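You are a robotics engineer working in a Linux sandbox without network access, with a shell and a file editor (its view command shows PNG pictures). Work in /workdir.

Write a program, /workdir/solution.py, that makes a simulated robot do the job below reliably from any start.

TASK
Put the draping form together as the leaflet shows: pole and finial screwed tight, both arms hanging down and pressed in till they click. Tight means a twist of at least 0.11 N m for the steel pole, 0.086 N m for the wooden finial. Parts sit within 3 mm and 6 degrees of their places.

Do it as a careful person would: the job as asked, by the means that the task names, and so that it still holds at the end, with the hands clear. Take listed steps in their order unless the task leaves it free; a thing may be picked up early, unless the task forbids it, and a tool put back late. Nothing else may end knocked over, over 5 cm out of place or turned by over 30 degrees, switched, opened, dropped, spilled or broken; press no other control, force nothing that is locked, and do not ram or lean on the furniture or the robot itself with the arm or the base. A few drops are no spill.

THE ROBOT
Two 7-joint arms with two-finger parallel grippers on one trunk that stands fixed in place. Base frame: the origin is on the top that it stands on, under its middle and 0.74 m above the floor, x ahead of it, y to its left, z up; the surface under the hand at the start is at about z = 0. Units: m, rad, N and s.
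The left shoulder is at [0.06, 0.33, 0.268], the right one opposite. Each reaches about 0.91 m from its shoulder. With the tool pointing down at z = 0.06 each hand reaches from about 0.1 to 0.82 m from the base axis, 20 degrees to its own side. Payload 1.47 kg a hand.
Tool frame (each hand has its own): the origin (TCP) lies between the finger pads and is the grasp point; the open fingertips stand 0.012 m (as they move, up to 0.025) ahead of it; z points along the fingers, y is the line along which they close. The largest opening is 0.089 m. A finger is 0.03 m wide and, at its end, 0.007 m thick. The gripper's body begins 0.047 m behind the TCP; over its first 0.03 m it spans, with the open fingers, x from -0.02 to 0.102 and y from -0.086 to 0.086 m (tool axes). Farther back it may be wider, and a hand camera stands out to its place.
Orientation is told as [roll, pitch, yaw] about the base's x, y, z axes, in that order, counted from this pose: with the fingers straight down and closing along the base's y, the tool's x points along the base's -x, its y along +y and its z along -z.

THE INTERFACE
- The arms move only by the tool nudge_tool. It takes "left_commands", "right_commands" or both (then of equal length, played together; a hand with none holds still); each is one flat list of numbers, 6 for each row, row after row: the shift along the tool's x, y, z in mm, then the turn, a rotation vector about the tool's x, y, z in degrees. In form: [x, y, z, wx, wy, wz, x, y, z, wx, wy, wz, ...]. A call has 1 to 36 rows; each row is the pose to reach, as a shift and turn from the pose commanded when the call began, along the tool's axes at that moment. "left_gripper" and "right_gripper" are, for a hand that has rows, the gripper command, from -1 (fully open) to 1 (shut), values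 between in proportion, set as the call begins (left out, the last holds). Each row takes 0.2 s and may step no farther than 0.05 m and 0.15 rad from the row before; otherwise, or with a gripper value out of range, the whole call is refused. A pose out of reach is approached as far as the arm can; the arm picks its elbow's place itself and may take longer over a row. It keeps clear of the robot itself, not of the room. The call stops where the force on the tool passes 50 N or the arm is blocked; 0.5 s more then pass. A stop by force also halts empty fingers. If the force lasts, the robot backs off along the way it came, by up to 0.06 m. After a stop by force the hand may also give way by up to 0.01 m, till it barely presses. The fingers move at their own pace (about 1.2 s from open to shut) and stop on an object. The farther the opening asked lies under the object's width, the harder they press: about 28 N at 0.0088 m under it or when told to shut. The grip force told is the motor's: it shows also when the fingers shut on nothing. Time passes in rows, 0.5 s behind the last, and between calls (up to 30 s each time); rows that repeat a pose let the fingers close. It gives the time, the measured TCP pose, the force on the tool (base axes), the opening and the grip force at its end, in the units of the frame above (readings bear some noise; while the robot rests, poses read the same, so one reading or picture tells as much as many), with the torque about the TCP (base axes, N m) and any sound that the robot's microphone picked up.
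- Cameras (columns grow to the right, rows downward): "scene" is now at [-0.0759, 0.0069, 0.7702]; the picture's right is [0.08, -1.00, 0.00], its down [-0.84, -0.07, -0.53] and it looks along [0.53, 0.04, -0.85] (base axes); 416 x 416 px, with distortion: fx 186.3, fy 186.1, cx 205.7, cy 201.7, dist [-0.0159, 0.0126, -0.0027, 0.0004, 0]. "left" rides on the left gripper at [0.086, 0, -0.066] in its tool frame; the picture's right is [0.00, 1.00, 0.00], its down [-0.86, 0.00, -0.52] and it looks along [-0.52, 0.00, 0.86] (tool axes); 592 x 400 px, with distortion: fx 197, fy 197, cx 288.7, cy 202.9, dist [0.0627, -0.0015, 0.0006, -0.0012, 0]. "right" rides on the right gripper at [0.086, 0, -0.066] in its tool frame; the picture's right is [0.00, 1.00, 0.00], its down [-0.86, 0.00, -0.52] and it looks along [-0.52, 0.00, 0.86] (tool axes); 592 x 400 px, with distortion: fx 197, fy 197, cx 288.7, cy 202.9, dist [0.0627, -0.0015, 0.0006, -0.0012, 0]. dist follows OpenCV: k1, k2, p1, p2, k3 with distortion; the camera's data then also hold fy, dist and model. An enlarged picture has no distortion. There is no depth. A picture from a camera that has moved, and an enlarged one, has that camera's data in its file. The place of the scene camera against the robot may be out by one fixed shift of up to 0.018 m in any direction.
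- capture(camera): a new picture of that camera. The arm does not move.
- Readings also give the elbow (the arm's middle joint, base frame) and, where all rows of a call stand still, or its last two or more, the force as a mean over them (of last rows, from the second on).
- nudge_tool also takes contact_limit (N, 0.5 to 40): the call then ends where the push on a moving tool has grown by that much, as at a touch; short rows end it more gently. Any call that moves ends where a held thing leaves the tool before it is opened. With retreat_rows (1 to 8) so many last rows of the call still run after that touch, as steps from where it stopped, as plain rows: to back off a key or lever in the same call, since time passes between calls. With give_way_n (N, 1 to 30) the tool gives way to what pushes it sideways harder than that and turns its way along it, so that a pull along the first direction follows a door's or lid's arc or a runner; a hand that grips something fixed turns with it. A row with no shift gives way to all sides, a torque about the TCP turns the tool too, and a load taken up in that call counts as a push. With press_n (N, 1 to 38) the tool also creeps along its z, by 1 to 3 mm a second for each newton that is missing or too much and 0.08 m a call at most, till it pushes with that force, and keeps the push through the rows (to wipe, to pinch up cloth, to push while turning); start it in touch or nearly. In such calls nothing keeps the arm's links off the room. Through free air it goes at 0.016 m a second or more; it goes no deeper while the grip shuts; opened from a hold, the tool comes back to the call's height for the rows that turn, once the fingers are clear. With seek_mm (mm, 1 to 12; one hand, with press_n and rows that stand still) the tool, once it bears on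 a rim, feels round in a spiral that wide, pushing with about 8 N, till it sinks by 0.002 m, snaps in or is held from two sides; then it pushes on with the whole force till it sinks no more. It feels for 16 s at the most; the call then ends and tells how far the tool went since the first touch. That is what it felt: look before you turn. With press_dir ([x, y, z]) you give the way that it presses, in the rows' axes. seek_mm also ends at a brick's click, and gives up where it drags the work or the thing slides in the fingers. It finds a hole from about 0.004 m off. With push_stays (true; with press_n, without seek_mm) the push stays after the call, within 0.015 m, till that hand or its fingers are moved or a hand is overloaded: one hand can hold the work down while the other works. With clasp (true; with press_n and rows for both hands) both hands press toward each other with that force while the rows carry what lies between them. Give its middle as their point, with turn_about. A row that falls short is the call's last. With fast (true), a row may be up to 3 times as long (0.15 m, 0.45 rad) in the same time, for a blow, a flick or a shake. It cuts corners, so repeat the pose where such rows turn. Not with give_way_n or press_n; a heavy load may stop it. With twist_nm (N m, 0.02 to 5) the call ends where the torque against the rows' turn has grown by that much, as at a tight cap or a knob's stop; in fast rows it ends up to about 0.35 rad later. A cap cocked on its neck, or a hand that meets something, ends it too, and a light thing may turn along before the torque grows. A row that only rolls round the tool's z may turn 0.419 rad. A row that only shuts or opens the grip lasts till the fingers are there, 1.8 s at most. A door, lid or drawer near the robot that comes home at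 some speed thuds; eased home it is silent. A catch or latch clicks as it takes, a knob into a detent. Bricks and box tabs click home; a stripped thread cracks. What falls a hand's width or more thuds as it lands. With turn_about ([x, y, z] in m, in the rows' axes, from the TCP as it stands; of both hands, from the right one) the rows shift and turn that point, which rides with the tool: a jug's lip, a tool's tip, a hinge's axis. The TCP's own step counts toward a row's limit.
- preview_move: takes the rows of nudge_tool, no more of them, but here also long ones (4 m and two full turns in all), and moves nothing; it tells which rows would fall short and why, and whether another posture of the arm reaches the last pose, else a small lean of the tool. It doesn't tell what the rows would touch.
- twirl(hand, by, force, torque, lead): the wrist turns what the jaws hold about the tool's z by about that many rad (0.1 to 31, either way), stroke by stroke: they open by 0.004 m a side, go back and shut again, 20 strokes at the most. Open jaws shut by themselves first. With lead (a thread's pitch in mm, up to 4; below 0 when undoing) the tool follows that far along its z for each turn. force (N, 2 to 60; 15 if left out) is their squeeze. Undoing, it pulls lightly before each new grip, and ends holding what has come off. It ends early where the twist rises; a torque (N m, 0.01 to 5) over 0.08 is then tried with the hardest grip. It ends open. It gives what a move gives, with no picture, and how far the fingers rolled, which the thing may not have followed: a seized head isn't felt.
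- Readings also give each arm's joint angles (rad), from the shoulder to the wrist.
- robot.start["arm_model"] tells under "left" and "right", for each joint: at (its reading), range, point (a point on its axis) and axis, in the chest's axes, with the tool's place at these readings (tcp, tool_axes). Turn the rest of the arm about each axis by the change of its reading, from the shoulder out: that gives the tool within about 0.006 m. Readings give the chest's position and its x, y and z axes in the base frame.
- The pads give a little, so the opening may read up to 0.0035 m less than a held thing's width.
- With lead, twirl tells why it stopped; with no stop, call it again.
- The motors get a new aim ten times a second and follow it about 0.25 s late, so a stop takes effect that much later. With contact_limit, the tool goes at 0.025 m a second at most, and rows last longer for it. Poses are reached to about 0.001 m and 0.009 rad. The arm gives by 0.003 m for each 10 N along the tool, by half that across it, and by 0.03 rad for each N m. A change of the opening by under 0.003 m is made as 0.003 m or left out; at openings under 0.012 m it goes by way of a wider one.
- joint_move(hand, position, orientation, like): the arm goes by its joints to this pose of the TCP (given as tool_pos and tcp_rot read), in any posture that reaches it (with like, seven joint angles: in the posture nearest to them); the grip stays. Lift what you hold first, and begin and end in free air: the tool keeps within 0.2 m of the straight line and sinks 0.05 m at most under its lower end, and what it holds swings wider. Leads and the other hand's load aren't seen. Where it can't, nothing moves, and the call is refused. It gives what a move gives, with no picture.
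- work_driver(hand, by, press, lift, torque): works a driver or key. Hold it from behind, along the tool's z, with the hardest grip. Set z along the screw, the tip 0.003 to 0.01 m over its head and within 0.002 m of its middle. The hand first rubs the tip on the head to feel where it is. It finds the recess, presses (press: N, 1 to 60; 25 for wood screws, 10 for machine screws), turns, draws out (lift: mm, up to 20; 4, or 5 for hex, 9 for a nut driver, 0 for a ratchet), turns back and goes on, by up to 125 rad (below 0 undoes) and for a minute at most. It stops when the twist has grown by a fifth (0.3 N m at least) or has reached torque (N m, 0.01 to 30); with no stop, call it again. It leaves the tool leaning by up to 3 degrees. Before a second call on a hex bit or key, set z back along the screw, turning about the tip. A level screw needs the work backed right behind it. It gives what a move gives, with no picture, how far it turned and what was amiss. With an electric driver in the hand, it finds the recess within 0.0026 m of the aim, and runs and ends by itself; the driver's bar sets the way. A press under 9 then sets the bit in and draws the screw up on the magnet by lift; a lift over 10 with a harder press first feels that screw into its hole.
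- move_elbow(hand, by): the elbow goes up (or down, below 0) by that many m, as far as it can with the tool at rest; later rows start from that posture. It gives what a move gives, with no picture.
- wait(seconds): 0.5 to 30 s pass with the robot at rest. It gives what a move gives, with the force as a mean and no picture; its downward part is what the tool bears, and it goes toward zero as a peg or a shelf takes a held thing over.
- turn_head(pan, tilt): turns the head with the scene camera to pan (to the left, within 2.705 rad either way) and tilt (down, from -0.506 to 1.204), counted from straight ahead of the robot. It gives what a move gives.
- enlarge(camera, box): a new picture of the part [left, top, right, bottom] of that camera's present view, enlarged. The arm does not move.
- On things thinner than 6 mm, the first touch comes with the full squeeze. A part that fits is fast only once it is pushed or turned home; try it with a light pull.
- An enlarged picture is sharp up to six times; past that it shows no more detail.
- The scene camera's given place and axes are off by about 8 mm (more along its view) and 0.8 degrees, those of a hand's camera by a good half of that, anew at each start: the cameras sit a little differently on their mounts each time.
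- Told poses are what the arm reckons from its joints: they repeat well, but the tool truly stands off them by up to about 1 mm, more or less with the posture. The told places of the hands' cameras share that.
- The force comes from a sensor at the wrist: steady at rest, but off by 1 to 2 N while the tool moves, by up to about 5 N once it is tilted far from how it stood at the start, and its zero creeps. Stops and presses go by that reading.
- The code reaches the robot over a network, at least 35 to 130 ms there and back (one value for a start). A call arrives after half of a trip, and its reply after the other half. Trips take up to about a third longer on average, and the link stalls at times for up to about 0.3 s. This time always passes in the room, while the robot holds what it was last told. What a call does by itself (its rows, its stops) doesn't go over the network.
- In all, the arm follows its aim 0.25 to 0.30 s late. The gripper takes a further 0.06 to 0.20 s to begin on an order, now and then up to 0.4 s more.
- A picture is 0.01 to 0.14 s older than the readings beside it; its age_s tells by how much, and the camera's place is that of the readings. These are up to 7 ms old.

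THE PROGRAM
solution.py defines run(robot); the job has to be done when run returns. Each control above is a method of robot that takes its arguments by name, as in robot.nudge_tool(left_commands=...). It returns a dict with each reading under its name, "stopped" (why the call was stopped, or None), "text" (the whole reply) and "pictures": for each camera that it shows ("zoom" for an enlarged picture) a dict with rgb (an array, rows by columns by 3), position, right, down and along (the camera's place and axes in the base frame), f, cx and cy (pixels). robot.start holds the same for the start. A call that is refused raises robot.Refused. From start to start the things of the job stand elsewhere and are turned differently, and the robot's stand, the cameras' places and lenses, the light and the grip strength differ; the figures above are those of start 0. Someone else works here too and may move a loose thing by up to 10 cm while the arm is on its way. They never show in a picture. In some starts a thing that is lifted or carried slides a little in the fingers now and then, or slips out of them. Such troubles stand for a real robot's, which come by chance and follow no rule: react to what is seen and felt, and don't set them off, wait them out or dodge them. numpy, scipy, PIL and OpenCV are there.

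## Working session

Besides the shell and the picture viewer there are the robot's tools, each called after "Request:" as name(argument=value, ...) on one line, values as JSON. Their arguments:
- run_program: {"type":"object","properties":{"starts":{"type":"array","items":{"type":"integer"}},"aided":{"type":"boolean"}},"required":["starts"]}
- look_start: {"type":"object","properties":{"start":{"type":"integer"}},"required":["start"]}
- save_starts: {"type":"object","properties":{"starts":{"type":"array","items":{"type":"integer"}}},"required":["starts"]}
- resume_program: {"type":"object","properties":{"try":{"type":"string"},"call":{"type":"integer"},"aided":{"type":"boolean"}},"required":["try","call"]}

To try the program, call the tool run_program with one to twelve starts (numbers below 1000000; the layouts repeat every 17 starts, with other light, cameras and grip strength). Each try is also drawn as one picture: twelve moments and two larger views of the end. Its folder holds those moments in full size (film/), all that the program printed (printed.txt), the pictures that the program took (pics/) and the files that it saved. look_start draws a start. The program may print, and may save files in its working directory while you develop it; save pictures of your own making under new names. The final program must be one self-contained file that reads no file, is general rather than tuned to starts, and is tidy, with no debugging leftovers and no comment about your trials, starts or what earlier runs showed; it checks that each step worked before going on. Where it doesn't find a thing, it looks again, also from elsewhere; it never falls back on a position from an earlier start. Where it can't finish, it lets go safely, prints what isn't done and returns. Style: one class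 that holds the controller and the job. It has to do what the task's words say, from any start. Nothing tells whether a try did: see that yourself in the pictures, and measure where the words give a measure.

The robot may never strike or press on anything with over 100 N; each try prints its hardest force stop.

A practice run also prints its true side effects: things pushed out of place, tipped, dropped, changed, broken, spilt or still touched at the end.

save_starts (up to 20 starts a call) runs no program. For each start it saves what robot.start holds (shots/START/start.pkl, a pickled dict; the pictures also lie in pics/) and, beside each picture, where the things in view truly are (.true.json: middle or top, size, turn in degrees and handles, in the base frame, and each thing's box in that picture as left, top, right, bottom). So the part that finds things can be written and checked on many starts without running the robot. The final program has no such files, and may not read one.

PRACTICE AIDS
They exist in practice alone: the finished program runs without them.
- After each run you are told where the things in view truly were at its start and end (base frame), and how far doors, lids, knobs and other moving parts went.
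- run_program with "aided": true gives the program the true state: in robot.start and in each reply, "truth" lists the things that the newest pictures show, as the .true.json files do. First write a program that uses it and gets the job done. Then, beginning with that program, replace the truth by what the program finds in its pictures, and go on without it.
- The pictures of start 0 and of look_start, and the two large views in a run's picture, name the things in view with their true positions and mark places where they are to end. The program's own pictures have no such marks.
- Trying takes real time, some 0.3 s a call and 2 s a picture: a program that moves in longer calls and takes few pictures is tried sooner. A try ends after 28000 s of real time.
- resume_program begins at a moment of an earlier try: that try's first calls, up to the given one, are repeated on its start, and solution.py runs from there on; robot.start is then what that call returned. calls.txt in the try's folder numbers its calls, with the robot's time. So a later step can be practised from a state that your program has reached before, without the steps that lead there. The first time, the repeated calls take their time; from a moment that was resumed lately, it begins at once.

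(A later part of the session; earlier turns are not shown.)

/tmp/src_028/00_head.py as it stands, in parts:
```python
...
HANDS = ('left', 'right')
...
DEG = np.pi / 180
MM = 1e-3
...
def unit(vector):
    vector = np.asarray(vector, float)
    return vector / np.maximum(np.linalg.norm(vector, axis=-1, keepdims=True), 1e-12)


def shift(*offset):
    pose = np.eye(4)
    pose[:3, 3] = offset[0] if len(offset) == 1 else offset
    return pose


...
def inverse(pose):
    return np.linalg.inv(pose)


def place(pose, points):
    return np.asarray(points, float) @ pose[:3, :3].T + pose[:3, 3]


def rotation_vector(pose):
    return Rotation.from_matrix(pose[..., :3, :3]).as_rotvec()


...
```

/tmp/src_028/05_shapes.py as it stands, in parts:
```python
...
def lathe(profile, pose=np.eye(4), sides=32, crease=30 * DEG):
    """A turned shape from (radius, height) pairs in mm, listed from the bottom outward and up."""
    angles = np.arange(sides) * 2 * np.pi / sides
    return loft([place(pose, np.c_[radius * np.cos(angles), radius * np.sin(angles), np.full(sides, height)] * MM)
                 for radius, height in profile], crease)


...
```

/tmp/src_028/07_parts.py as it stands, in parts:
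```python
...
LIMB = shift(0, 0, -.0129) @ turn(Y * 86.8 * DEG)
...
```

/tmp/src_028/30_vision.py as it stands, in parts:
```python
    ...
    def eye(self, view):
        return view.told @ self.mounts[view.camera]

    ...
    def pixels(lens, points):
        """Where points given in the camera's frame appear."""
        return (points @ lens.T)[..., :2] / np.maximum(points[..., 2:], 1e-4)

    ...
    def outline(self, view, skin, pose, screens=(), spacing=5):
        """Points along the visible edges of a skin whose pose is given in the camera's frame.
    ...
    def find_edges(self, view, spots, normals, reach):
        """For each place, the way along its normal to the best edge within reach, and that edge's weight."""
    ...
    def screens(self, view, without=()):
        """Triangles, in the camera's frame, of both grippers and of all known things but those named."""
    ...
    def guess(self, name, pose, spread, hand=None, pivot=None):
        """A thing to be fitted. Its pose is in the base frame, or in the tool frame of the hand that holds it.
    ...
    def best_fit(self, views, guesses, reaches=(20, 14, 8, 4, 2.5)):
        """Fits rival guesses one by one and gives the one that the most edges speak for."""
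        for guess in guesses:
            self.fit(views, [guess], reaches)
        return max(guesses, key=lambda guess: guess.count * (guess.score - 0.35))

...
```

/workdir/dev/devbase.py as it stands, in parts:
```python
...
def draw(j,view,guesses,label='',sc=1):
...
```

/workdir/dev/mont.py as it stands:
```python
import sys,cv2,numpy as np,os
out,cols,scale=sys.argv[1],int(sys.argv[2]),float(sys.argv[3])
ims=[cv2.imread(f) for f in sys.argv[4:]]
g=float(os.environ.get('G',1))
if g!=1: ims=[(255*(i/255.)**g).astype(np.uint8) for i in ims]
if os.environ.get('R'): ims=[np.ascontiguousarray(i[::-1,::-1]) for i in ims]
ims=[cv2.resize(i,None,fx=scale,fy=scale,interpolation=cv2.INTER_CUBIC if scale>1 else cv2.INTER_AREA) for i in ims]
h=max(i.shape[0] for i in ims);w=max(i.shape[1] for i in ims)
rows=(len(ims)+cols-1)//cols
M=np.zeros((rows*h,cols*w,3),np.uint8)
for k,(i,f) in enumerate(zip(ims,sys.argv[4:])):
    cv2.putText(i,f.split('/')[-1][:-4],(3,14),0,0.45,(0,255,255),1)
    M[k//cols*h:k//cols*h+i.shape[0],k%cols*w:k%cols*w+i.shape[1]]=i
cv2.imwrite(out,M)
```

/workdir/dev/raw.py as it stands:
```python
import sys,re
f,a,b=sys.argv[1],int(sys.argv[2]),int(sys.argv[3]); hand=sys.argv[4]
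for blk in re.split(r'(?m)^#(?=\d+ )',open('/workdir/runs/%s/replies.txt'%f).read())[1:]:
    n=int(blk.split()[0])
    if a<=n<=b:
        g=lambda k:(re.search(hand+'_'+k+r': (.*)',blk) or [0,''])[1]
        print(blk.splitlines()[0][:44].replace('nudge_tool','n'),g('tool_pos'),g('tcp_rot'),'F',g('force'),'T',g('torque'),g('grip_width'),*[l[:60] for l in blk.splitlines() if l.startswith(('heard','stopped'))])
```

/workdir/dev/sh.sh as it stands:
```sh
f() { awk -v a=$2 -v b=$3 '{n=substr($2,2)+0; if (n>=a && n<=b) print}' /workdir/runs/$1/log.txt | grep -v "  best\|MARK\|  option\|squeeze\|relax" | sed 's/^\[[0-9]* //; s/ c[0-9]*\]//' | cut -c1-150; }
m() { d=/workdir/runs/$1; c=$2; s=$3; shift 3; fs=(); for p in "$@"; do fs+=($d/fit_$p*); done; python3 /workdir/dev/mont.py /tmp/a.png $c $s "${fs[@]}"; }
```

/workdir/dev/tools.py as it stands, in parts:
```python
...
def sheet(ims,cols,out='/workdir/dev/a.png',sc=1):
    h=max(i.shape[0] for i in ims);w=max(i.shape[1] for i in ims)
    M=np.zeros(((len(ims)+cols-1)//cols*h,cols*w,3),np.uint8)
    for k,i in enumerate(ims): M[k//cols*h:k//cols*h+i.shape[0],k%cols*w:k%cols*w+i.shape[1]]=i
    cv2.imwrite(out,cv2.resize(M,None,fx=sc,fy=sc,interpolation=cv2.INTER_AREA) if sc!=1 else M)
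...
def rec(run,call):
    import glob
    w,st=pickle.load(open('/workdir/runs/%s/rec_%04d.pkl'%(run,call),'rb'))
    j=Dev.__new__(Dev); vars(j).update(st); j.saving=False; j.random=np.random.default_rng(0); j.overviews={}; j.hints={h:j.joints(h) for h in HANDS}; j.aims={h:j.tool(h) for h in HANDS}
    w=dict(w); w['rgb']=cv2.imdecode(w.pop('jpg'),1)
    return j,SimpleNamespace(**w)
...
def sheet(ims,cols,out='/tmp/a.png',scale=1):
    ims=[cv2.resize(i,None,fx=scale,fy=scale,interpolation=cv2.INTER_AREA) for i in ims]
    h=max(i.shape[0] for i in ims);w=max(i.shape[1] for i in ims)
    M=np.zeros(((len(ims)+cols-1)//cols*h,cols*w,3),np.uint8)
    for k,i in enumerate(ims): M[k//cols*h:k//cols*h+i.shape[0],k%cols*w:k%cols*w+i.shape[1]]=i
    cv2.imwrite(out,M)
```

View /tmp/a.png

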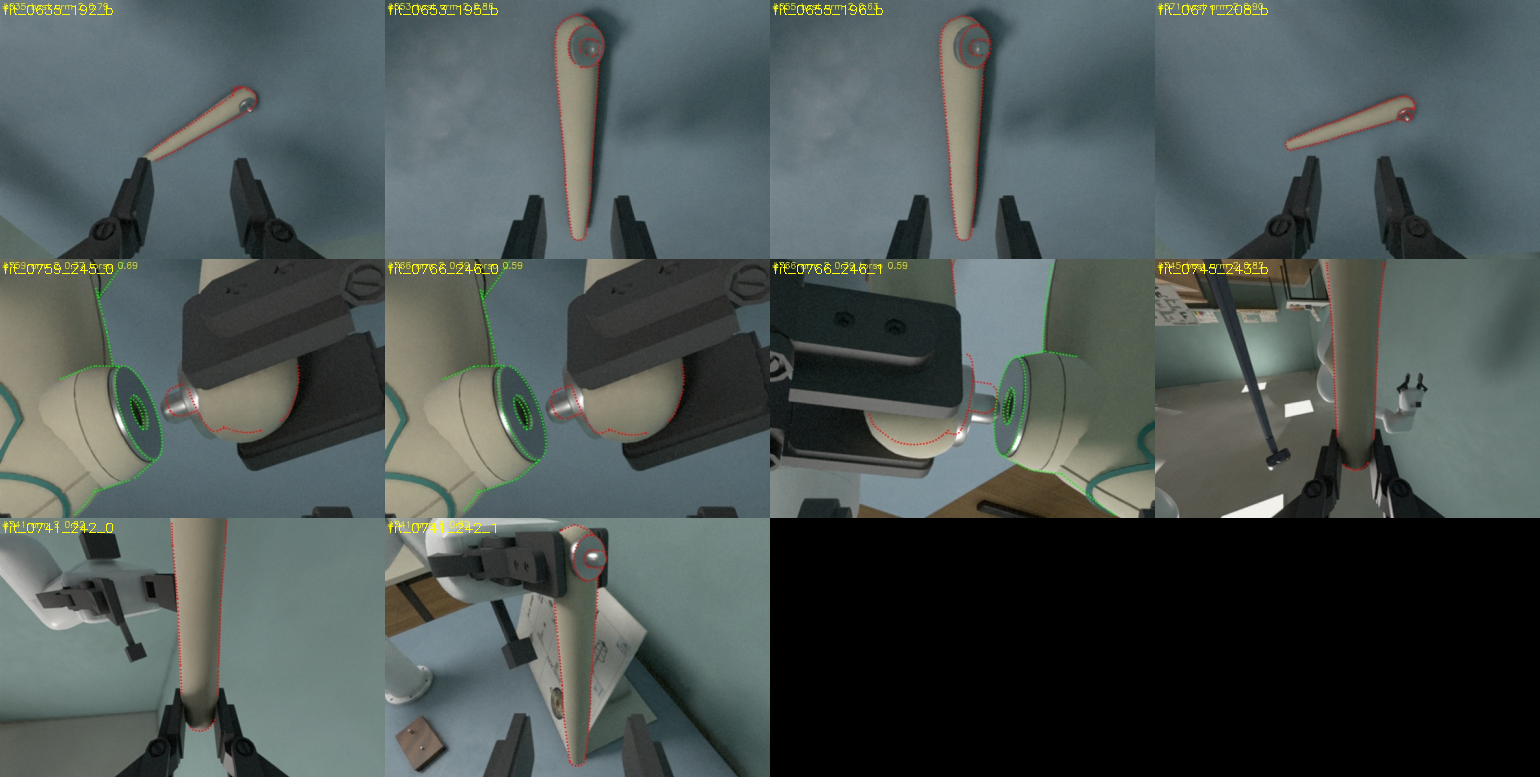

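```bash
cd /workdir; source dev/sh.sh; awk '{n=substr($2,2)+0; if (n>=175 && n<=256) print}' runs/028_start69/log.txt | grep "best\|option" | cut -c1-130; grep -h "^stopped" runs/028_*/replies.txt | grep -v "changed by as\|twist at\|passed its" | cut -c1-200; for n in 179 180 181 182 184; do grep -A12 "^#$n " runs/028_start69/replies.txt | grep "^#$n\|left_joint\|left_tool" | cut -c1-220 | head -3; done; grep -h "line up 0\|entered" runs/028_start7[078]/log.txt | cut -c1-170
```

```text
[258 #175 c60]   option pole left 7.944
[260 #176 c61]   best left 24 6 6.912 [2.18 1.23 -2.73 2.62 0.39 1.71 1.93]
[276 #188 c62]   best left 48 48 1.677 [0.02 -0.67 -0.50 1.68 -0.34 2.04 1.03]
[285 #194 c68]   best left 432 334 2.448 [0.06 -0.68 -0.48 2.43 -0.13 1.52 0.77]
[290 #197 c69]   best left 432 341 3.042 [0.15 -0.71 0.17 2.50 -0.06 1.51 -0.77]
[295 #200 c70]   option pole left 7.992
[296 #201 c70]   best left 24 6 6.963 [2.18 1.23 -2.73 2.62 0.39 1.71 1.93]
[311 #211 c71]   best left 48 48 1.642 [0.11 -0.70 -0.52 1.68 -0.37 2.06 1.86]
[322 #218 c77]   best left 432 339 2.544 [0.17 -0.61 -0.49 2.38 -0.14 1.52 0.60]
[328 #221 c79]   best left 432 338 3.61 [0.41 -0.69 -0.03 2.50 -0.17 1.53 -0.63]
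[333 #224 c80]   option pole left 7.895
[334 #225 c80]   best left 24 8 6.864 [2.18 1.23 -2.73 2.62 0.40 1.72 1.94]
[348 #235 c81]   best left 48 48 1.728 [-0.42 -0.56 -0.32 1.70 -0.18 1.97 1.59]
[358 #242 c87]   best left 432 336 2.536 [-0.21 -0.62 -0.27 2.43 -0.02 1.51 0.63]
[363 #245 c89]   best left 432 337 3.034 [0.29 -0.70 0.06 2.50 -0.12 1.52 -0.70]
[368 #248 c90]   option pole left 7.939
[369 #249 c90]   best left 24 8 6.901 [2.19 1.23 -2.73 2.62 0.39 1.71 1.67]
stopped (left hand): the held thing left the tool; the commanded pose is now the measured one
stopped in row 21 (right hand): the arm was blocked (hand on something outside); the commanded pose is now the measured one
stopped in row 2 (right hand): the arm was blocked; the commanded pose is now the measured one
stopped in row 2 (right hand): the arm was blocked (hand on something outside); the commanded pose is now the measured one
stopped in row 13 (right hand): the arm was blocked (upper arm on something outside); the commanded pose is now the measured one
stopped in row 2 (right hand): the arm was blocked (upper arm on something outside); the commanded pose is now the measured one
stopped in row 2 (right hand): the arm was blocked (upper arm on something outside); the commanded pose is now the measured one
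#179 joint_move {'hand': 'left', 'position': [0.3110560341552586, 0.290566578389376, 0.2813691245688035], 'like': [2.0373843806316474, 1.0035037702765848, -2.2299616397156665, 2.2736157388384357, 0.42439651763705366, 1.8
left_tool_pos: [0.3106, 0.29, 0.2814]
left_joint angles: [2.0, 1.051, -2.224, 2.272, 0.45, 1.831, 1.461]
#180 joint_move {'hand': 'left', 'position': [0.22817904293424912, 0.36483942079480836, 0.26704916543403834], 'like': [2.190346030952997, 1.1412594012757806, -2.6818542905596456, 2.616174561366807, 0.3242657342283118, 1.
left_tool_pos: [0.228, 0.3648, 0.2669]
left_joint angles: [2.128, 1.171, -2.653, 2.613, 0.351, 1.761, 1.817]
#181 joint_move {'hand': 'left', 'position': [0.24313364657745382, 0.3606111167654842, 0.2830779502439937], 'like': [2.1814583651941026, 1.2326842429546798, -2.72646356406294, 2.6208862914479982, 0.3944072372127499, 1.71
left_tool_pos: [0.2435, 0.3613, 0.283]
left_joint angles: [2.077, 1.271, -2.686, 2.611, 0.44, 1.752, 1.854]
#182 nudge_tool {}
left_tool_pos: [0.2435, 0.3613, 0.2828]
left_joint angles: [2.077, 1.271, -2.684, 2.611, 0.438, 1.752, 1.854]
#184 nudge_tool {}
left_tool_pos: [0.2436, 0.3605, 0.243]
left_joint angles: [1.901, 1.443, -2.557, 2.71, 0.593, 1.803, 1.686]
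[1119 #606 c134] line up 0.2971 105 0.5272 194 [-0.32 1.43 -0.96] [0.3244 -0.4811 -0.9186]
[1365 #737 c196] line up 0.5334 113 0.6726 193 [0.88 -2.13 0.37] [1.07 0.11 0.41]
[1373 #744 c197] line up 0.5791 196 0.5172 423 [-0.49 1.42 0.54] [0.2636 -0.6958 -0.0489]
[1379 #750 c197] entered [0 0] [0.18 0.16 -3.97] [0.617 0.4544 0.3575] [0.6 0.1 0.5]
[1511 #835 c230] line up 0.4209 61 0.6967 195 [0.36 1.19 -0.15] [0.2815 -0.5338 -0.892]
[1519 #842 c230] line up 0.4803 162 0.6351 440 [-0.0563 0.1137 0.1169] [1.39 0.44 0.37]
[1526 #848 c231] entered [0 0] [-0.82 0.17 -3.67] [0.6082 0.5846 0.4701] [0.20 0.40 -1.40]
[1015 #549 c124] line up 0.4817 85 0.5673 254 [0.0257 0.0324 0.2611] [0.31 0.56 1.02]
[1024 #557 c124] line up 0.4613 177 0.6454 428 [0.4885 -0.1697 -0.8351] [1.65 0.09 0.21]
[1028 #561 c125] entered [0 0] [-0.87 -1.24 -9.86] [0.3923 0.5731 0.4714] [0 0.1 -0.2]
[1035 #568 c125] entered [0.00 2.00] [-0.26 0.38 -8.99] [0.6972 0.5256 0.2801] [0.20 1.00 -0.30]
[1042 #575 c125] entered [0.00 -2.00] [0.13 -2.47 -8.83] [0.7129 0.4809 0.249] [0.30 1.00 -0.30]
[1049 #582 c125] entered [2.00 0.00] [2.24 0.20 -8.92] [0.7222 0.5011 0.2755] [0 0.9 -0.3]
[1056 #589 c126] entered [-2.00 0.00] [-3.30 -0.92 -4.35] [0.6361 0.4479 0.2373] [-0.10 -0.20 -1.20]
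[1338 #759 c198] line up 0.3695 74 0.6923 196 [-0.2602 0.1802 -0.0168] [0.5441 -0.9709 -0.3275]
[1346 #766 c199] line up 0.3864 170 0.5868 385 [0.8779 0.9254 0.0438] [0.5813 -0.2276 0.1112]
[1352 #772 c199] entered [0 0] [-0.62 0.15 -11.35] [0.6043 0.6132 0.309] [0.70 1.00 -0.80]
[1359 #779 c200] entered [0.00 2.00] [-0.15 2.30 -11.32] [0.5883 0.3273 0.3231] [0.50 1.20 -0.40]
[1364 #785 c200] entered [0.00 -2.00] [0.00 -1.92 -11.36] [0.678 0.3552 0.2796] [0.60 1.10 -0.40]
[1371 #792 c200] entered [2.00 0.00] [1.87 0.25 -11.36] [0.6508 0.2956 0.2429] [0.7 0.9 -0.5]
[1378 #799 c200] entered [-2.00 0.00] [-2.78 -0.29 -9.24] [0.6912 0.2864 0.2765] [0.30 0.70 -2.10]
[1075 #585 c139] line up 0.5189 65 0.7205 201 [-0.0267 0.1608 0.0352] [0.0391 0.0391 -0.1853]
[1086 #593 c140] line up 0.4252 164 0.6955 367 [0.2261 0.3443 -0.3024] [0.7695 0.4833 -0.021]
[1092 #599 c140] entered [0 0] [-0.95 -0.57 -8.78] [0.7629 0.4832 0.3862] [0.80 -0.70 -1.00]
[1096 #604 c140] entered [0.00 2.00] [0.45 1.73 -10.94] [0.7244 0.551 0.268] [1.20 -0.50 0.40]
[1103 #611 c141] entered [0.00 -2.00] [-0.66 -1.03 -9.31] [0.7328 0.3389 0.4016] [0.5 -0.7 -0.2]
[1110 #618 c141] entered [2.00 0.00] [2.54 -0.81 -10.73] [0.7483 0.5092 0.3519] [1.40 -0.50 0.30]
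[1117 #625 c141] entered [-2.00 0.00] [-2.06 -0.23 -4.15] [0.7585 0.5899 0.3797] [1.00 -0.40 0.50]
[1329 #747 c206] line up 0.3665 69 0.5804 182 [0.0798 0.6282 -0.6453] [0.7285 0.5942 -0.1506]
[1338 #755 c206] line up 0.5301 186 0.5797 394 [-0.4405 0.9402 0.8387] [2.44 0.33 0.76]
[1342 #758 c206] entered [0 0] [-0.26 -0.68 -3.88] [0.7136 0.6768 0.2287] [0.60 -1.50 0.50]
```

```bash
cd /workdir; source dev/sh.sh; for r in runs/028_*; do awk -v r=$r '/^#/{n=$1" "$2} /^stopped/ && /blocked/{print r, n, $0}' $r/replies.txt | cut -c1-140; done; awk '/^#/{n=$1} /^stopped/{if (n=="#187"||n=="#210"||n=="#234") print n,$0}' runs/028_start69/replies.txt; m 028_start78 3 1 0593 0755; cp /tmp/a.png /tmp/b.png; m 028_start70 3 1 0744 0842; python3 -c "
import cv2,numpy as np
a=cv2.imread('/tmp/a.png');b=cv2.imread('/tmp/b.png')
h=400;w=592
t=lambda m:[m[0:h,0:w],m[0:h,w:2*w],m[0:h,2*w:3*w],m[h:2*h,0:w]]
T=t(b)+t(a)
cv2.imwrite('/tmp/a.png',np.vstack([np.hstack(T[0:3]),np.hstack(T[3:6]),np.hstack(T[6:8]+[T[0]*0])]))"
```

```text
runs/028_start77 #654 nudge_tool stopped in row 21 (right hand): the arm was blocked (hand on something outside); the commanded pose is now 
runs/028_start77 #656 nudge_tool stopped in row 2 (right hand): the arm was blocked; the commanded pose is now the measured one
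runs/028_start77 #657 nudge_tool stopped in row 2 (right hand): the arm was blocked (hand on something outside); the commanded pose is now t
runs/028_start78 #686 nudge_tool stopped in row 13 (right hand): the arm was blocked (upper arm on something outside); the commanded pose is
runs/028_start78 #688 nudge_tool stopped in row 2 (right hand): the arm was blocked (upper arm on something outside); the commanded pose is 
runs/028_start78 #689 nudge_tool stopped in row 2 (right hand): the arm was blocked (upper arm on something outside); the commanded pose is Traceback (most recent call last):
  File "<string>", line 7, in <module>
    cv2.imwrite('/tmp/a.png',np.vstack([np.hstack(T[0:3]),np.hstack(T[3:6]),np.hstack(T[6:8]+[T[0]*0])]))
                                                          ~~~~~~~~~^^^^^^^^
    return _nx.concatenate(arrs, 1, dtype=dtype, casting=casting)
           ~~~~~~~~~~~~~~~^^^^^^^^^^^^^^^^^^^^^^^^^^^^^^^^^^^^^^^
ValueError: all the input array dimensions except for the concatenation axis must match exactly, but along dimension 0, the array at index 0 has size 398 and the array at index 1 has size 400
```

View /tmp/a.png

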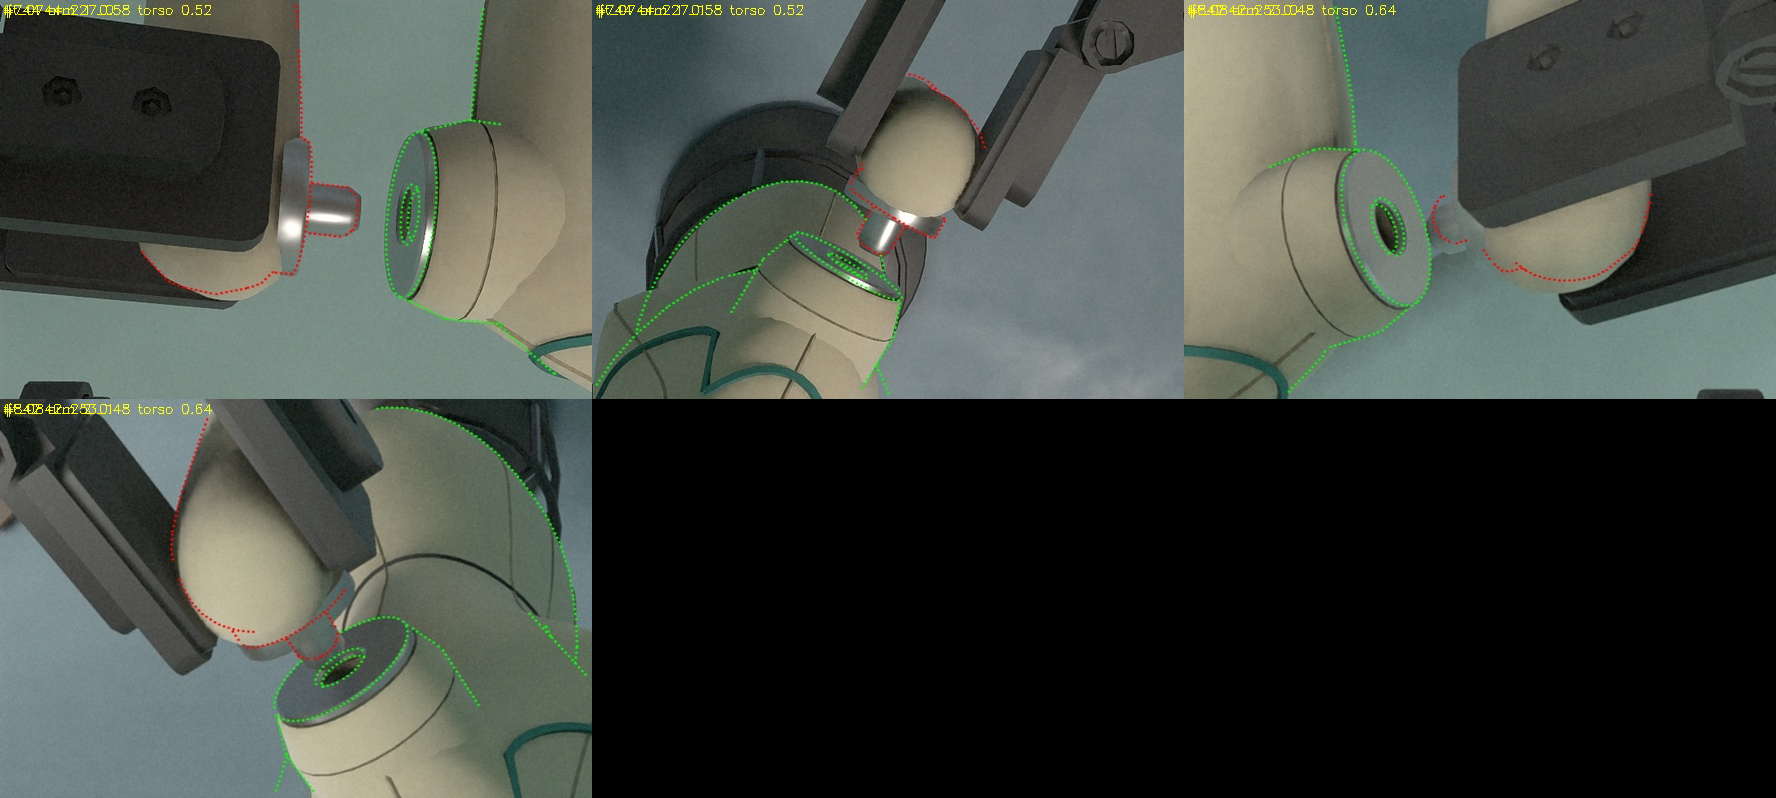

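```bash
cd /workdir; source dev/sh.sh; f 028_start78 660 690; echo; f 028_start70 520 780 | grep -v "REFUSED" | cut -c1-135
```

```text
#666 inspected arm 2 [0.5524 0.4654 0.4276 0.4785 0.5869 0.6135 0.4904 0.3898 0] 0.7646 [0.528 -0.2642 0.0011] [0.0823 -0.1514 -0.985]
#666   spin right 2.488 1.571 1
#666   spin left 2.442 -3.142 1
#671 upper 0.7335 479 [-0.18 1.74 0.05] [0.37 0.19 3.33]
#677 spun -180 [-0.4 0.4 -0.2] [0.02 -0.05 -0.02]
#680 upper 0.7496 470 [-0.6547 0.1292 -0.105] [0.0306 0.1247 0.277]
#685 close look arm 2 0.9463 0.9463 190 [-1.09 -3.23 23.67]
#687 close look arm 2 0.7388 0.5676 350 [0.004 0.7949 0.1358]
#689 SETBACK the second arm the fingers met something on their way to the arm 2

#524 refresh 0.6684 249 [0.68 -1.36 -0.01] []
#532 inspected arm 1 [0.7384 0.7832 0.4819 0.4521 0.8043 0.6708 0.4523 0.4085 0] 0.737 [0.5931 -0.3464 0.0239] [0.3298 -0.4366 0.837]
#532   spin left 2.548 -0.2618 1
#538 upper 0.4396 411 [-0.72 1.24 -0.02] [0.3827 0.3829 0.0127]
#544 spun -15 [-0.20 0.00 1.40] [-0.09 0.09 0.02]
#547 upper 0.4428 416 [0.8194 0.4683 0.0292] [0.3615 -0.3223 0.1317]
#553 close look arm 1 0.9598 0.9598 174 [0.5012 -0.65 0.0657]
#555 close look arm 1 0.9704 0.9655 338 [-0.0445 0.1161 0.2351]
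#558 closed arm 1 0.0231 28.2 [-0.30 0.30 1.80] [0.2907 -0.2403 -0.0415]
#560 load arm 1 0.9664 119 [-0.03 -1.35 -0.38] [1.13 0.23 0.65]
#560   hand over 23 [2.79 3.05 3.11 3.40]
#563 load arm 1 0.9003 126 [-0.01 6.01 -3.29] [27.88 0.42 0.62]
#564 SETBACK the first arm arm 1 cannot be handed over
#570 refresh 0.6609 248 [0.65 -1.69 -0.01] []
#570   hand over 17 [3.11 3.39 3.49 3.69]
#574 load arm 1 0.927 125 [-0.28 -3.16 2.21] [-15.94 0.70 -0.60]
#579 taker sees 0.978 91 [-1.62 -0.37 -0.23]
#581 taken over None 0.0255 [-0.1 0.3 0.7] [0.6 -0.3 -0.2]
#585 handed 0.8815 284 [0.2581 0.741 0.7772] [3.27 -0.61 0.32]
#590 load arm 1 0.8863 121 [0.5716 0.6781 -0.7171] [-0.9633 0.6362 0.4467]
#601 upper 0.7749 205 [-1.27 -1.45 -0.22] [-0.00 -0.35 -3.93]
#606 line up 0.2971 105 0.5272 194 [-0.32 1.43 -0.96] [0.3244 -0.4811 -0.9186]
#606 SETBACK the first arm arm 1 cannot be lined up with its socket
#613 SETBACK the first arm the arm 1 slipped out of the fingers
#622 refresh 0.7304 252 [1.28 -0.82 -0.01] []
#630 inspected arm 1 [0.8366 0.7766 0.4672 0.4336 0.7713 0.8205 0.4043 0.4546 0] 0.8577 [0.1295 -0.0787 0.0254] [0.1858 0.524 0.8312]
#630   spin right 2.526 -2.88 1
#630   spin left 0.3537 None None
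#635 upper 0.3839 351 [-2.93 2.56 0.10] [0.3877 0.4022 -0.0432]
#641 spun -165 [1.60 3.40 0.60] [-0.1 -0.14 0.04]
#644 upper 0.586 361 [5.75 -2.21 0.17] [-0.57 -0.99 -1.04]
#652 close look arm 1 0.8707 0.8707 172 [0.1887 0.7324 -0.5066]
#654 close look arm 1 0.8378 0.8327 339 [-0.1192 -0.6978 0.8016]
#657 closed arm 1 0.0231 27.8 [0.6 0.2 0.4] [0.0952 -0.5116 0.3844]
#659 load arm 1 0.9721 120 [-0.54 0.19 1.26] [2.43 1.27 0.20]
#659   hand over 39 [2.78 2.91 2.97 2.99]
#662 load arm 1 0.9762 126 [-0.95 0.39 1.08] [0.0112 0.1079 -0.0255]
#665 SETBACK the first arm arm 1 cannot be handed over
#669 load arm 1 0.9266 129 [-0.68 5.12 1.67] [27.03 1.25 0.60]
#671 set down arm 1 0.09934 [0.20 0.30 1.40] [-0.0023 0.0003 1]
#674 close look arm 1 0.9032 0.9032 160 [-7.57 3.80 -8.98]
#682 refresh 0.707 252 [2.18 -1.21 -0.01] []
#691 inspected arm 1 [0.6675 0.6816 0.4788 0.527 0.6857 0.6166 0.434 0.4471 0] 0.8377 [0.1696 -0.1564 0.0246] [-0.4795 0.2396 0.8442]
#691   spin right 1.825 0 1
#691   spin left 1.047 None None
#699 close look arm 1 0.9292 0.9292 174 [-0.55 1.27 0.29]
#701 close look arm 1 0.9504 0.9413 346 [-0.5043 -0.6451 -0.0674]
#704 closed arm 1 0.0231 27.6 [0.5 0.4 0.5] [0.3623 -0.5936 0.2533]
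#706 load arm 1 0.9843 127 [-0.51 0.70 1.10] [2.70 0.85 0.03]
#706   hand over 34 [2.76 2.89 3.11 3.60]
#712 load arm 1 0.9387 124 [0.96 -1.34 0.20] [-0.8635 0.1699 0.3787]
#717 taker sees 0.8804 92 [0.4659 -0.4889 0.396]
#719 taken over None 0.024 [-0.2 -0.5 0.5] [0.8 0.6 -0.6]
#723 handed 0.8962 284 [0.0694 0.2801 -0.2573] [-1.48 0.02 -0.26]
#729 load arm 1 0.7183 114 [0.5713 -0.5683 -0.7923] [1.09 1.04 -0.50]
#735 upper 0.8876 180 [0.3122 -0.2938 0.0925] [-0.0249 0.1124 -0.8886]
#737 line up 0.5334 113 0.6726 193 [0.88 -2.13 0.37] [1.07 0.11 0.41]
#744 line up 0.5791 196 0.5172 423 [-0.49 1.42 0.54] [0.2636 -0.6958 -0.0489]
#750 entered [0 0] [0.18 0.16 -3.97] [0.617 0.4544 0.3575] [0.6 0.1 0.5]
#755 upper 0.931 174 [-0.9674 0.27 -0.2046] [0.11 -0.07 1.21]
#758 holding 61 None 0.0384 [0.2 0.2 0.2]
#773 pressed True 1.427
#778 upper 0.9458 240 [0.5118 -0.0319 -0.1129] [0.41 0.01 -1.36]
#779 hangs 0.9124 99 [-0.49 1.75 -0.99] [0.1149 -0.3054 -0.0878]
```

```bash
cd /workdir; cat > /tmp/t.py <<'E'
exec(open('/workdir/dev/tools.py').read())
import copy
ims=[]
for run,ns,after in (('028_start70',(737,744),750),('028_start70',(835,842),848),('028_start78',(585,593),599),('028_start78',(747,755),758),('028_start77',(549,557),561),('028_start77',(759,766),772)):
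    j,_=rec(run,after); V=[rec(run,n)[1] for n in ns]
    hand=[h for h in HANDS if j.held[h]][0]; name,hold=j.held[hand]
    G=[j.guess(name,hold@shift(d*MM),(1.5,1.5,1.5,1,1,1),hand,hold) for d in np.array([(x,y,z) for x in (-2,0,2,4,6) for y in (0,) for z in (-2,0,2)])*(-1,1,1)]
    g=j.best_fit(V,G); print(run,ns,np.round([q.score for q in G],2),round(g.score,2),(inverse(hold)@g.pose)[:3,3]/MM,rotation_vector(inverse(hold)@g.pose)/DEG)
    for v in V: ims.append(draw(j,v,[g],'%.2f'%g.score))
sheet(ims,4,scale=.8)
E
python3 /tmp/t.py
```

```text
028_start70 (737, 744) [0.52 0.62 0.52 0.65 0.62 0.54 0.52 0.65 0.64 0.48 0.52 0.46 0.34 0.43 0.45] 0.65 [-0.0197 -0.0613 -0.1491] [0.2023 0.3924 0.096 ]
028_start70 (835, 842) [0.46 0.6  0.6  0.47 0.42 0.62 0.36 0.37 0.31 0.38 0.46 0.45 0.33 0.29 0.31] 0.62 [ 1.6526 -0.3162  1.5738] [ 0.3759 -1.0792 -0.5676]
028_start78 (585, 593) [0.49 0.65 0.68 0.43 0.47 0.66 0.31 0.33 0.38 0.29 0.29 0.32 0.34 0.28 0.18] 0.68 [2.4263 0.1977 1.1852] [-0.3062 -1.2761 -0.0093]
028_start78 (747, 755) [0.68 0.66 0.66 0.69 0.68 0.67 0.46 0.67 0.69 0.32 0.42 0.36 0.34 0.34 0.29] 0.69 [ 0.016  -0.1015  0.6652] [ 0.6726 -0.8212 -0.1297]
028_start77 (549, 557) [0.53 0.65 0.6  0.56 0.48 0.48 0.44 0.46 0.46 0.44 0.4  0.41 0.43 0.39 0.4 ] 0.65 [3.4455 0.0581 0.2313] [0.5554 0.1336 0.4598]
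028_start77 (759, 766) [0.5  0.72 0.71 0.34 0.42 0.71 0.34 0.4  0.34 0.38 0.25 0.29 0.3  0.31 0.35] 0.71 [2.9443 1.2091 1.0004] [ 0.3478 -0.3617 -0.0044]
```

View /tmp/a.png

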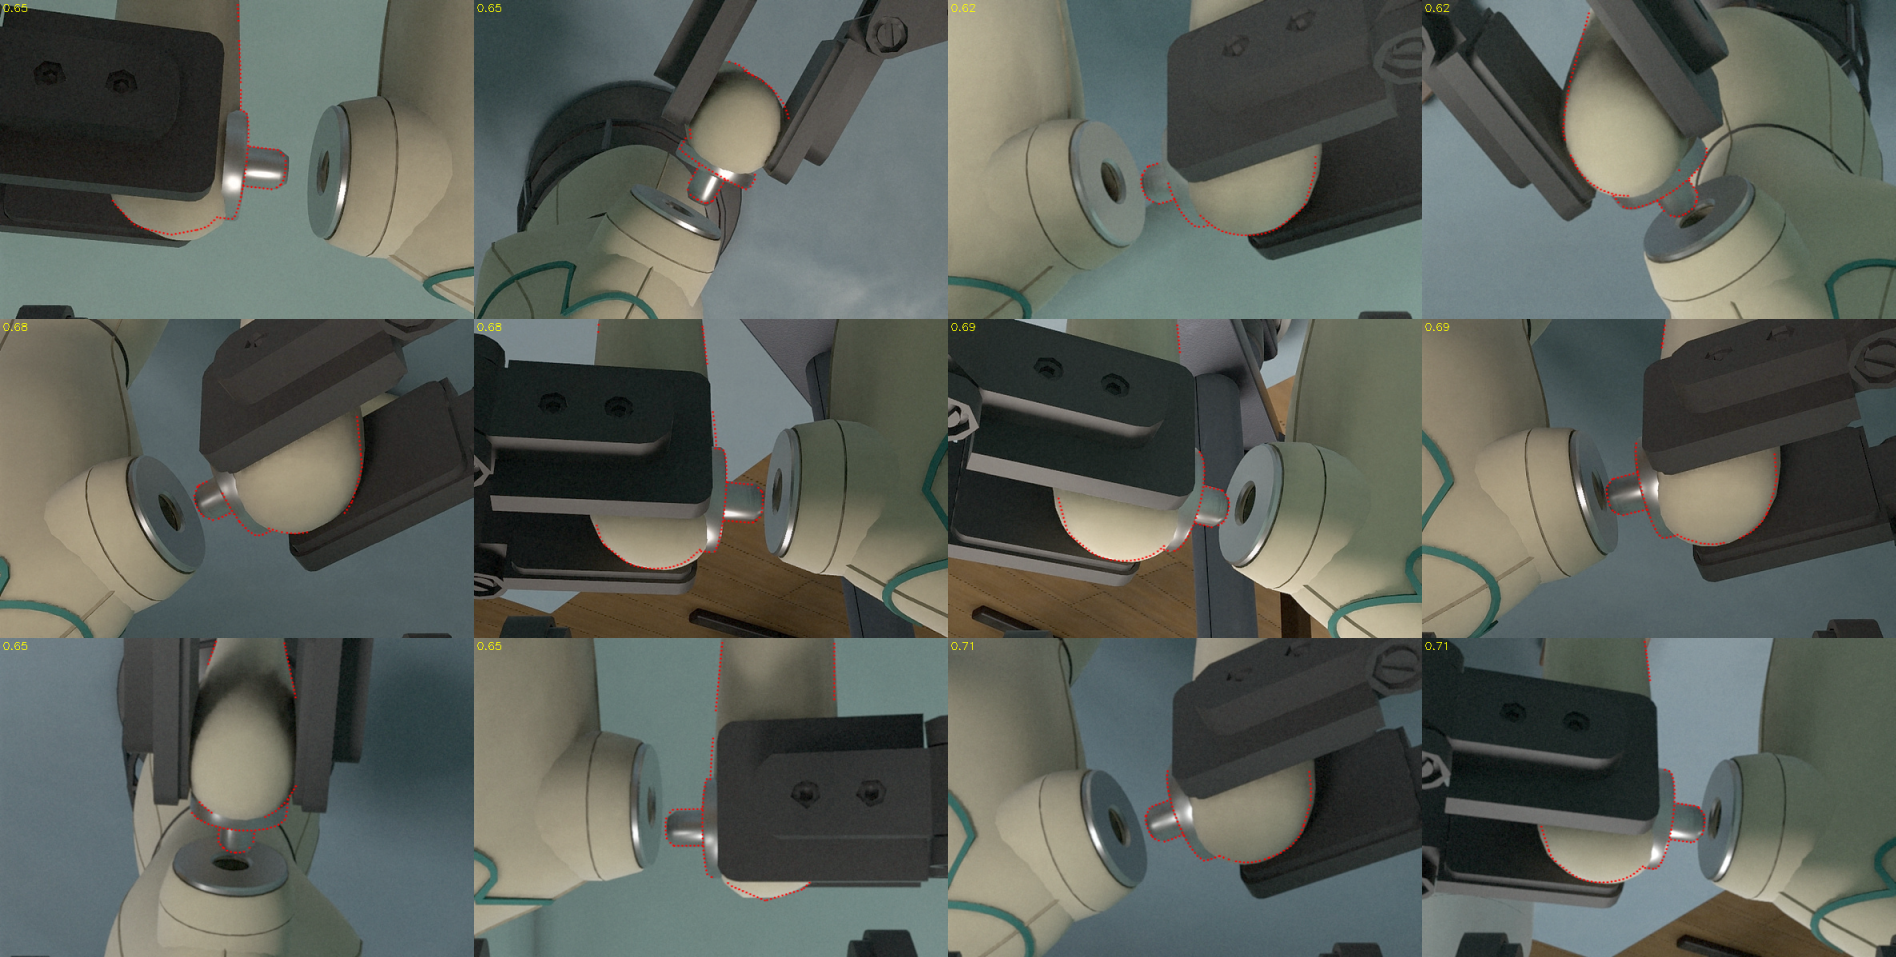

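```bash
cd /workdir; cat > /tmp/t.py <<'E'
exec(open('/workdir/dev/tools.py').read())
D=[]
for run,ns,after in (('028_start70',(737,744),750),('028_start70',(835,842),848),('028_start78',(585,593),599),('028_start78',(747,755),758),('028_start77',(549,557),561),('028_start77',(759,766),772)):
    j,_=rec(run,after); V=[rec(run,n)[1] for n in ns]
    hand=[h for h in HANDS if j.held[h]][0]; name,hold=j.held[hand]
    G=[j.guess(name,hold@shift(d*MM),(1.5,1.5,1.5,1,1,1),hand,hold) for d in np.array([(x,0,z) for x in (0,3) for z in (0,2)])]
    g=j.best_fit(V,G); D.append((j,V,g))
    for v in V:
        T=inverse(j.eye(v))@v.tools[hand]@g.pose
        e,s,n=j.outline(v,g.skin,T,j.screens(v,[name]),spacing=4); E=g.skin.edges[e]; p=E[:,0]+s[:,None]*(E[:,1]-E[:,0])
        uv=j.pixels(v.lens,place(T,p)); off,w=j.find_edges(v,uv,n,12)
        N=unit(E[:,2]+E[:,3]); out=np.sign(((j.pixels(v.lens,place(T,p+N*1e-4))-uv)*n).sum(1))
        d=off*out*place(T,p)[:,2]/v.lens[0,0]/MM
        L=place(inverse(LIMB),p)/MM
        limb=e<len(lathe([(0, -169), (6.85, -169), (9.6, -130), (10.75, -105), (10.5, -85), (12.05, -45), (13.2, -15), (13.2, 2),(11.4, 9), (7.7, 13), (0, 15.8)],sides=24).edges)
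        for k in np.flatnonzero(limb&(w>.8)): D.append((L[k,2],np.hypot(*L[k,:2]),np.degrees(np.arctan2(L[k,1],L[k,0])),d[k]))
A=np.array([d for d in D if len(d)==4])
for lo,hi in ((-60,-30),(-30,-15),(-15,-5),(-5,2),(2,5),(5,8),(8,10),(10,12),(12,13.5),(13.5,15),(15,16)):
    B=A[(A[:,0]>=lo)&(A[:,0]<hi)]
    print(lo,hi,len(B),np.round(np.median(B[:,3]),2) if len(B) else '', [(a,len(C),round(float(np.median(C[:,3])),2)) for a in (0,45,90,135,180) if len(C:=B[np.abs(np.abs(B[:,2])-a)<=22.5])])
print(LIMB)
E
python3 /tmp/t.py
```

```text
-60 -30 109 0.06 [(0, 21, 0.21), (45, 13, 0.49), (90, 10, -0.03), (135, 18, -0.04), (180, 47, 0.07)]
-30 -15 48 -0.08 [(0, 6, 0.42), (45, 7, 1.01), (180, 35, -0.18)]
-15 -5 40 -0.29 [(0, 11, 1.13), (45, 6, 0.11), (180, 23, -0.63)]
-5 2 27 0.97 [(0, 22, 1.0), (45, 5, -0.01)]
2 5 65 0.46 [(0, 12, 0.75), (45, 43, 0.35), (90, 1, -0.09), (135, 9, -0.84)]
5 8 28 0.55 [(0, 7, 0.72), (45, 18, 0.55), (90, 2, -0.02), (135, 1, -0.59)]
8 10 126 0.1 [(0, 9, 0.26), (45, 51, 0.05), (90, 21, -0.0), (135, 45, 0.32)]
10 12 35 0.21 [(0, 7, 0.03), (45, 13, 0.17), (90, 3, 0.26), (135, 2, 0.35), (180, 10, 0.72)]
12 13.5 153 0.16 [(0, 7, -0.35), (45, 28, 0.02), (90, 45, 0.05), (135, 53, 0.4), (180, 20, 0.59)]
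13.5 15 20 0.52 [(0, 6, -0.12), (45, 3, 0.46), (135, 4, 1.48), (180, 7, 0.77)]
15 16 13 -0.15 [(0, 4, -0.48), (45, 3, 0.69), (135, 3, 0.96), (180, 3, -0.42)]
[[ 0.0558  0.      0.9984  0.    ]
 [ 0.      1.      0.      0.    ]
 [-0.9984  0.      0.0558 -0.0129]
 [ 0.      0.      0.      1.    ]]
```

```bash
cd /workdir; source dev/sh.sh; m 028_start70 4 0.75 0563 0574 0579 0585 0590 0606 0538 0635; python3 dev/raw.py 028_start70 606 613 left | cut -c1-200
```

```text
606 enlarge {'camera': 'right', 'box': [253,   F  T  
607 n {'contact_limit': 10} [0.4178, 0.1345, 0.3571] [-1.204, -1.553, -0.646] F [0.2, -0.2, 0.3] T [0.08, -0.02, -0.03] 0.0255
608 joint_move {'hand': 'right', 'position': [0.4177, 0.1343, 0.3572] [-1.222, -1.553, -0.628] F [0.2, -0.2, 0.1] T [0.05, -0.01, -0.02] 0.0255
609 joint_move {'hand': 'right', 'position': [0.4177, 0.1336, 0.3569] [-1.221, -1.553, -0.63] F [0.1, -0.1, 0.3] T [0.08, -0.02, -0.01] 0.0255
610 joint_move {'hand': 'right', 'position': [0.4175, 0.1336, 0.3568] [-1.22, -1.553, -0.63] F [0.1, -0.1, 0.4] T [0.09, -0.03, -0.01] 0.0255
611 joint_move {'hand': 'left', 'position':  [0.3318, 0.2114, 0.5313] [0.613, 0.063, 3.035] F [0.4, 0.0, 0.0] T [0.05, 0.06, -0.04] 0.0255
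612 joint_move {'hand': 'left', 'position':  [0.107, -0.0178, 0.5839] [0.871, -0.173, 2.629] F [0.4, 0.3, 0.0] T [0.04, 0.02, -0.01] 0.0249
613 joint_move {'hand': 'left', 'position':  [0.1461, -0.0538, 0.099] [-0.075, -0.045, 2.646] F [0.5, 0.7, -0.2] T [-0.07, 0.11, 0.0] 0.0249
```

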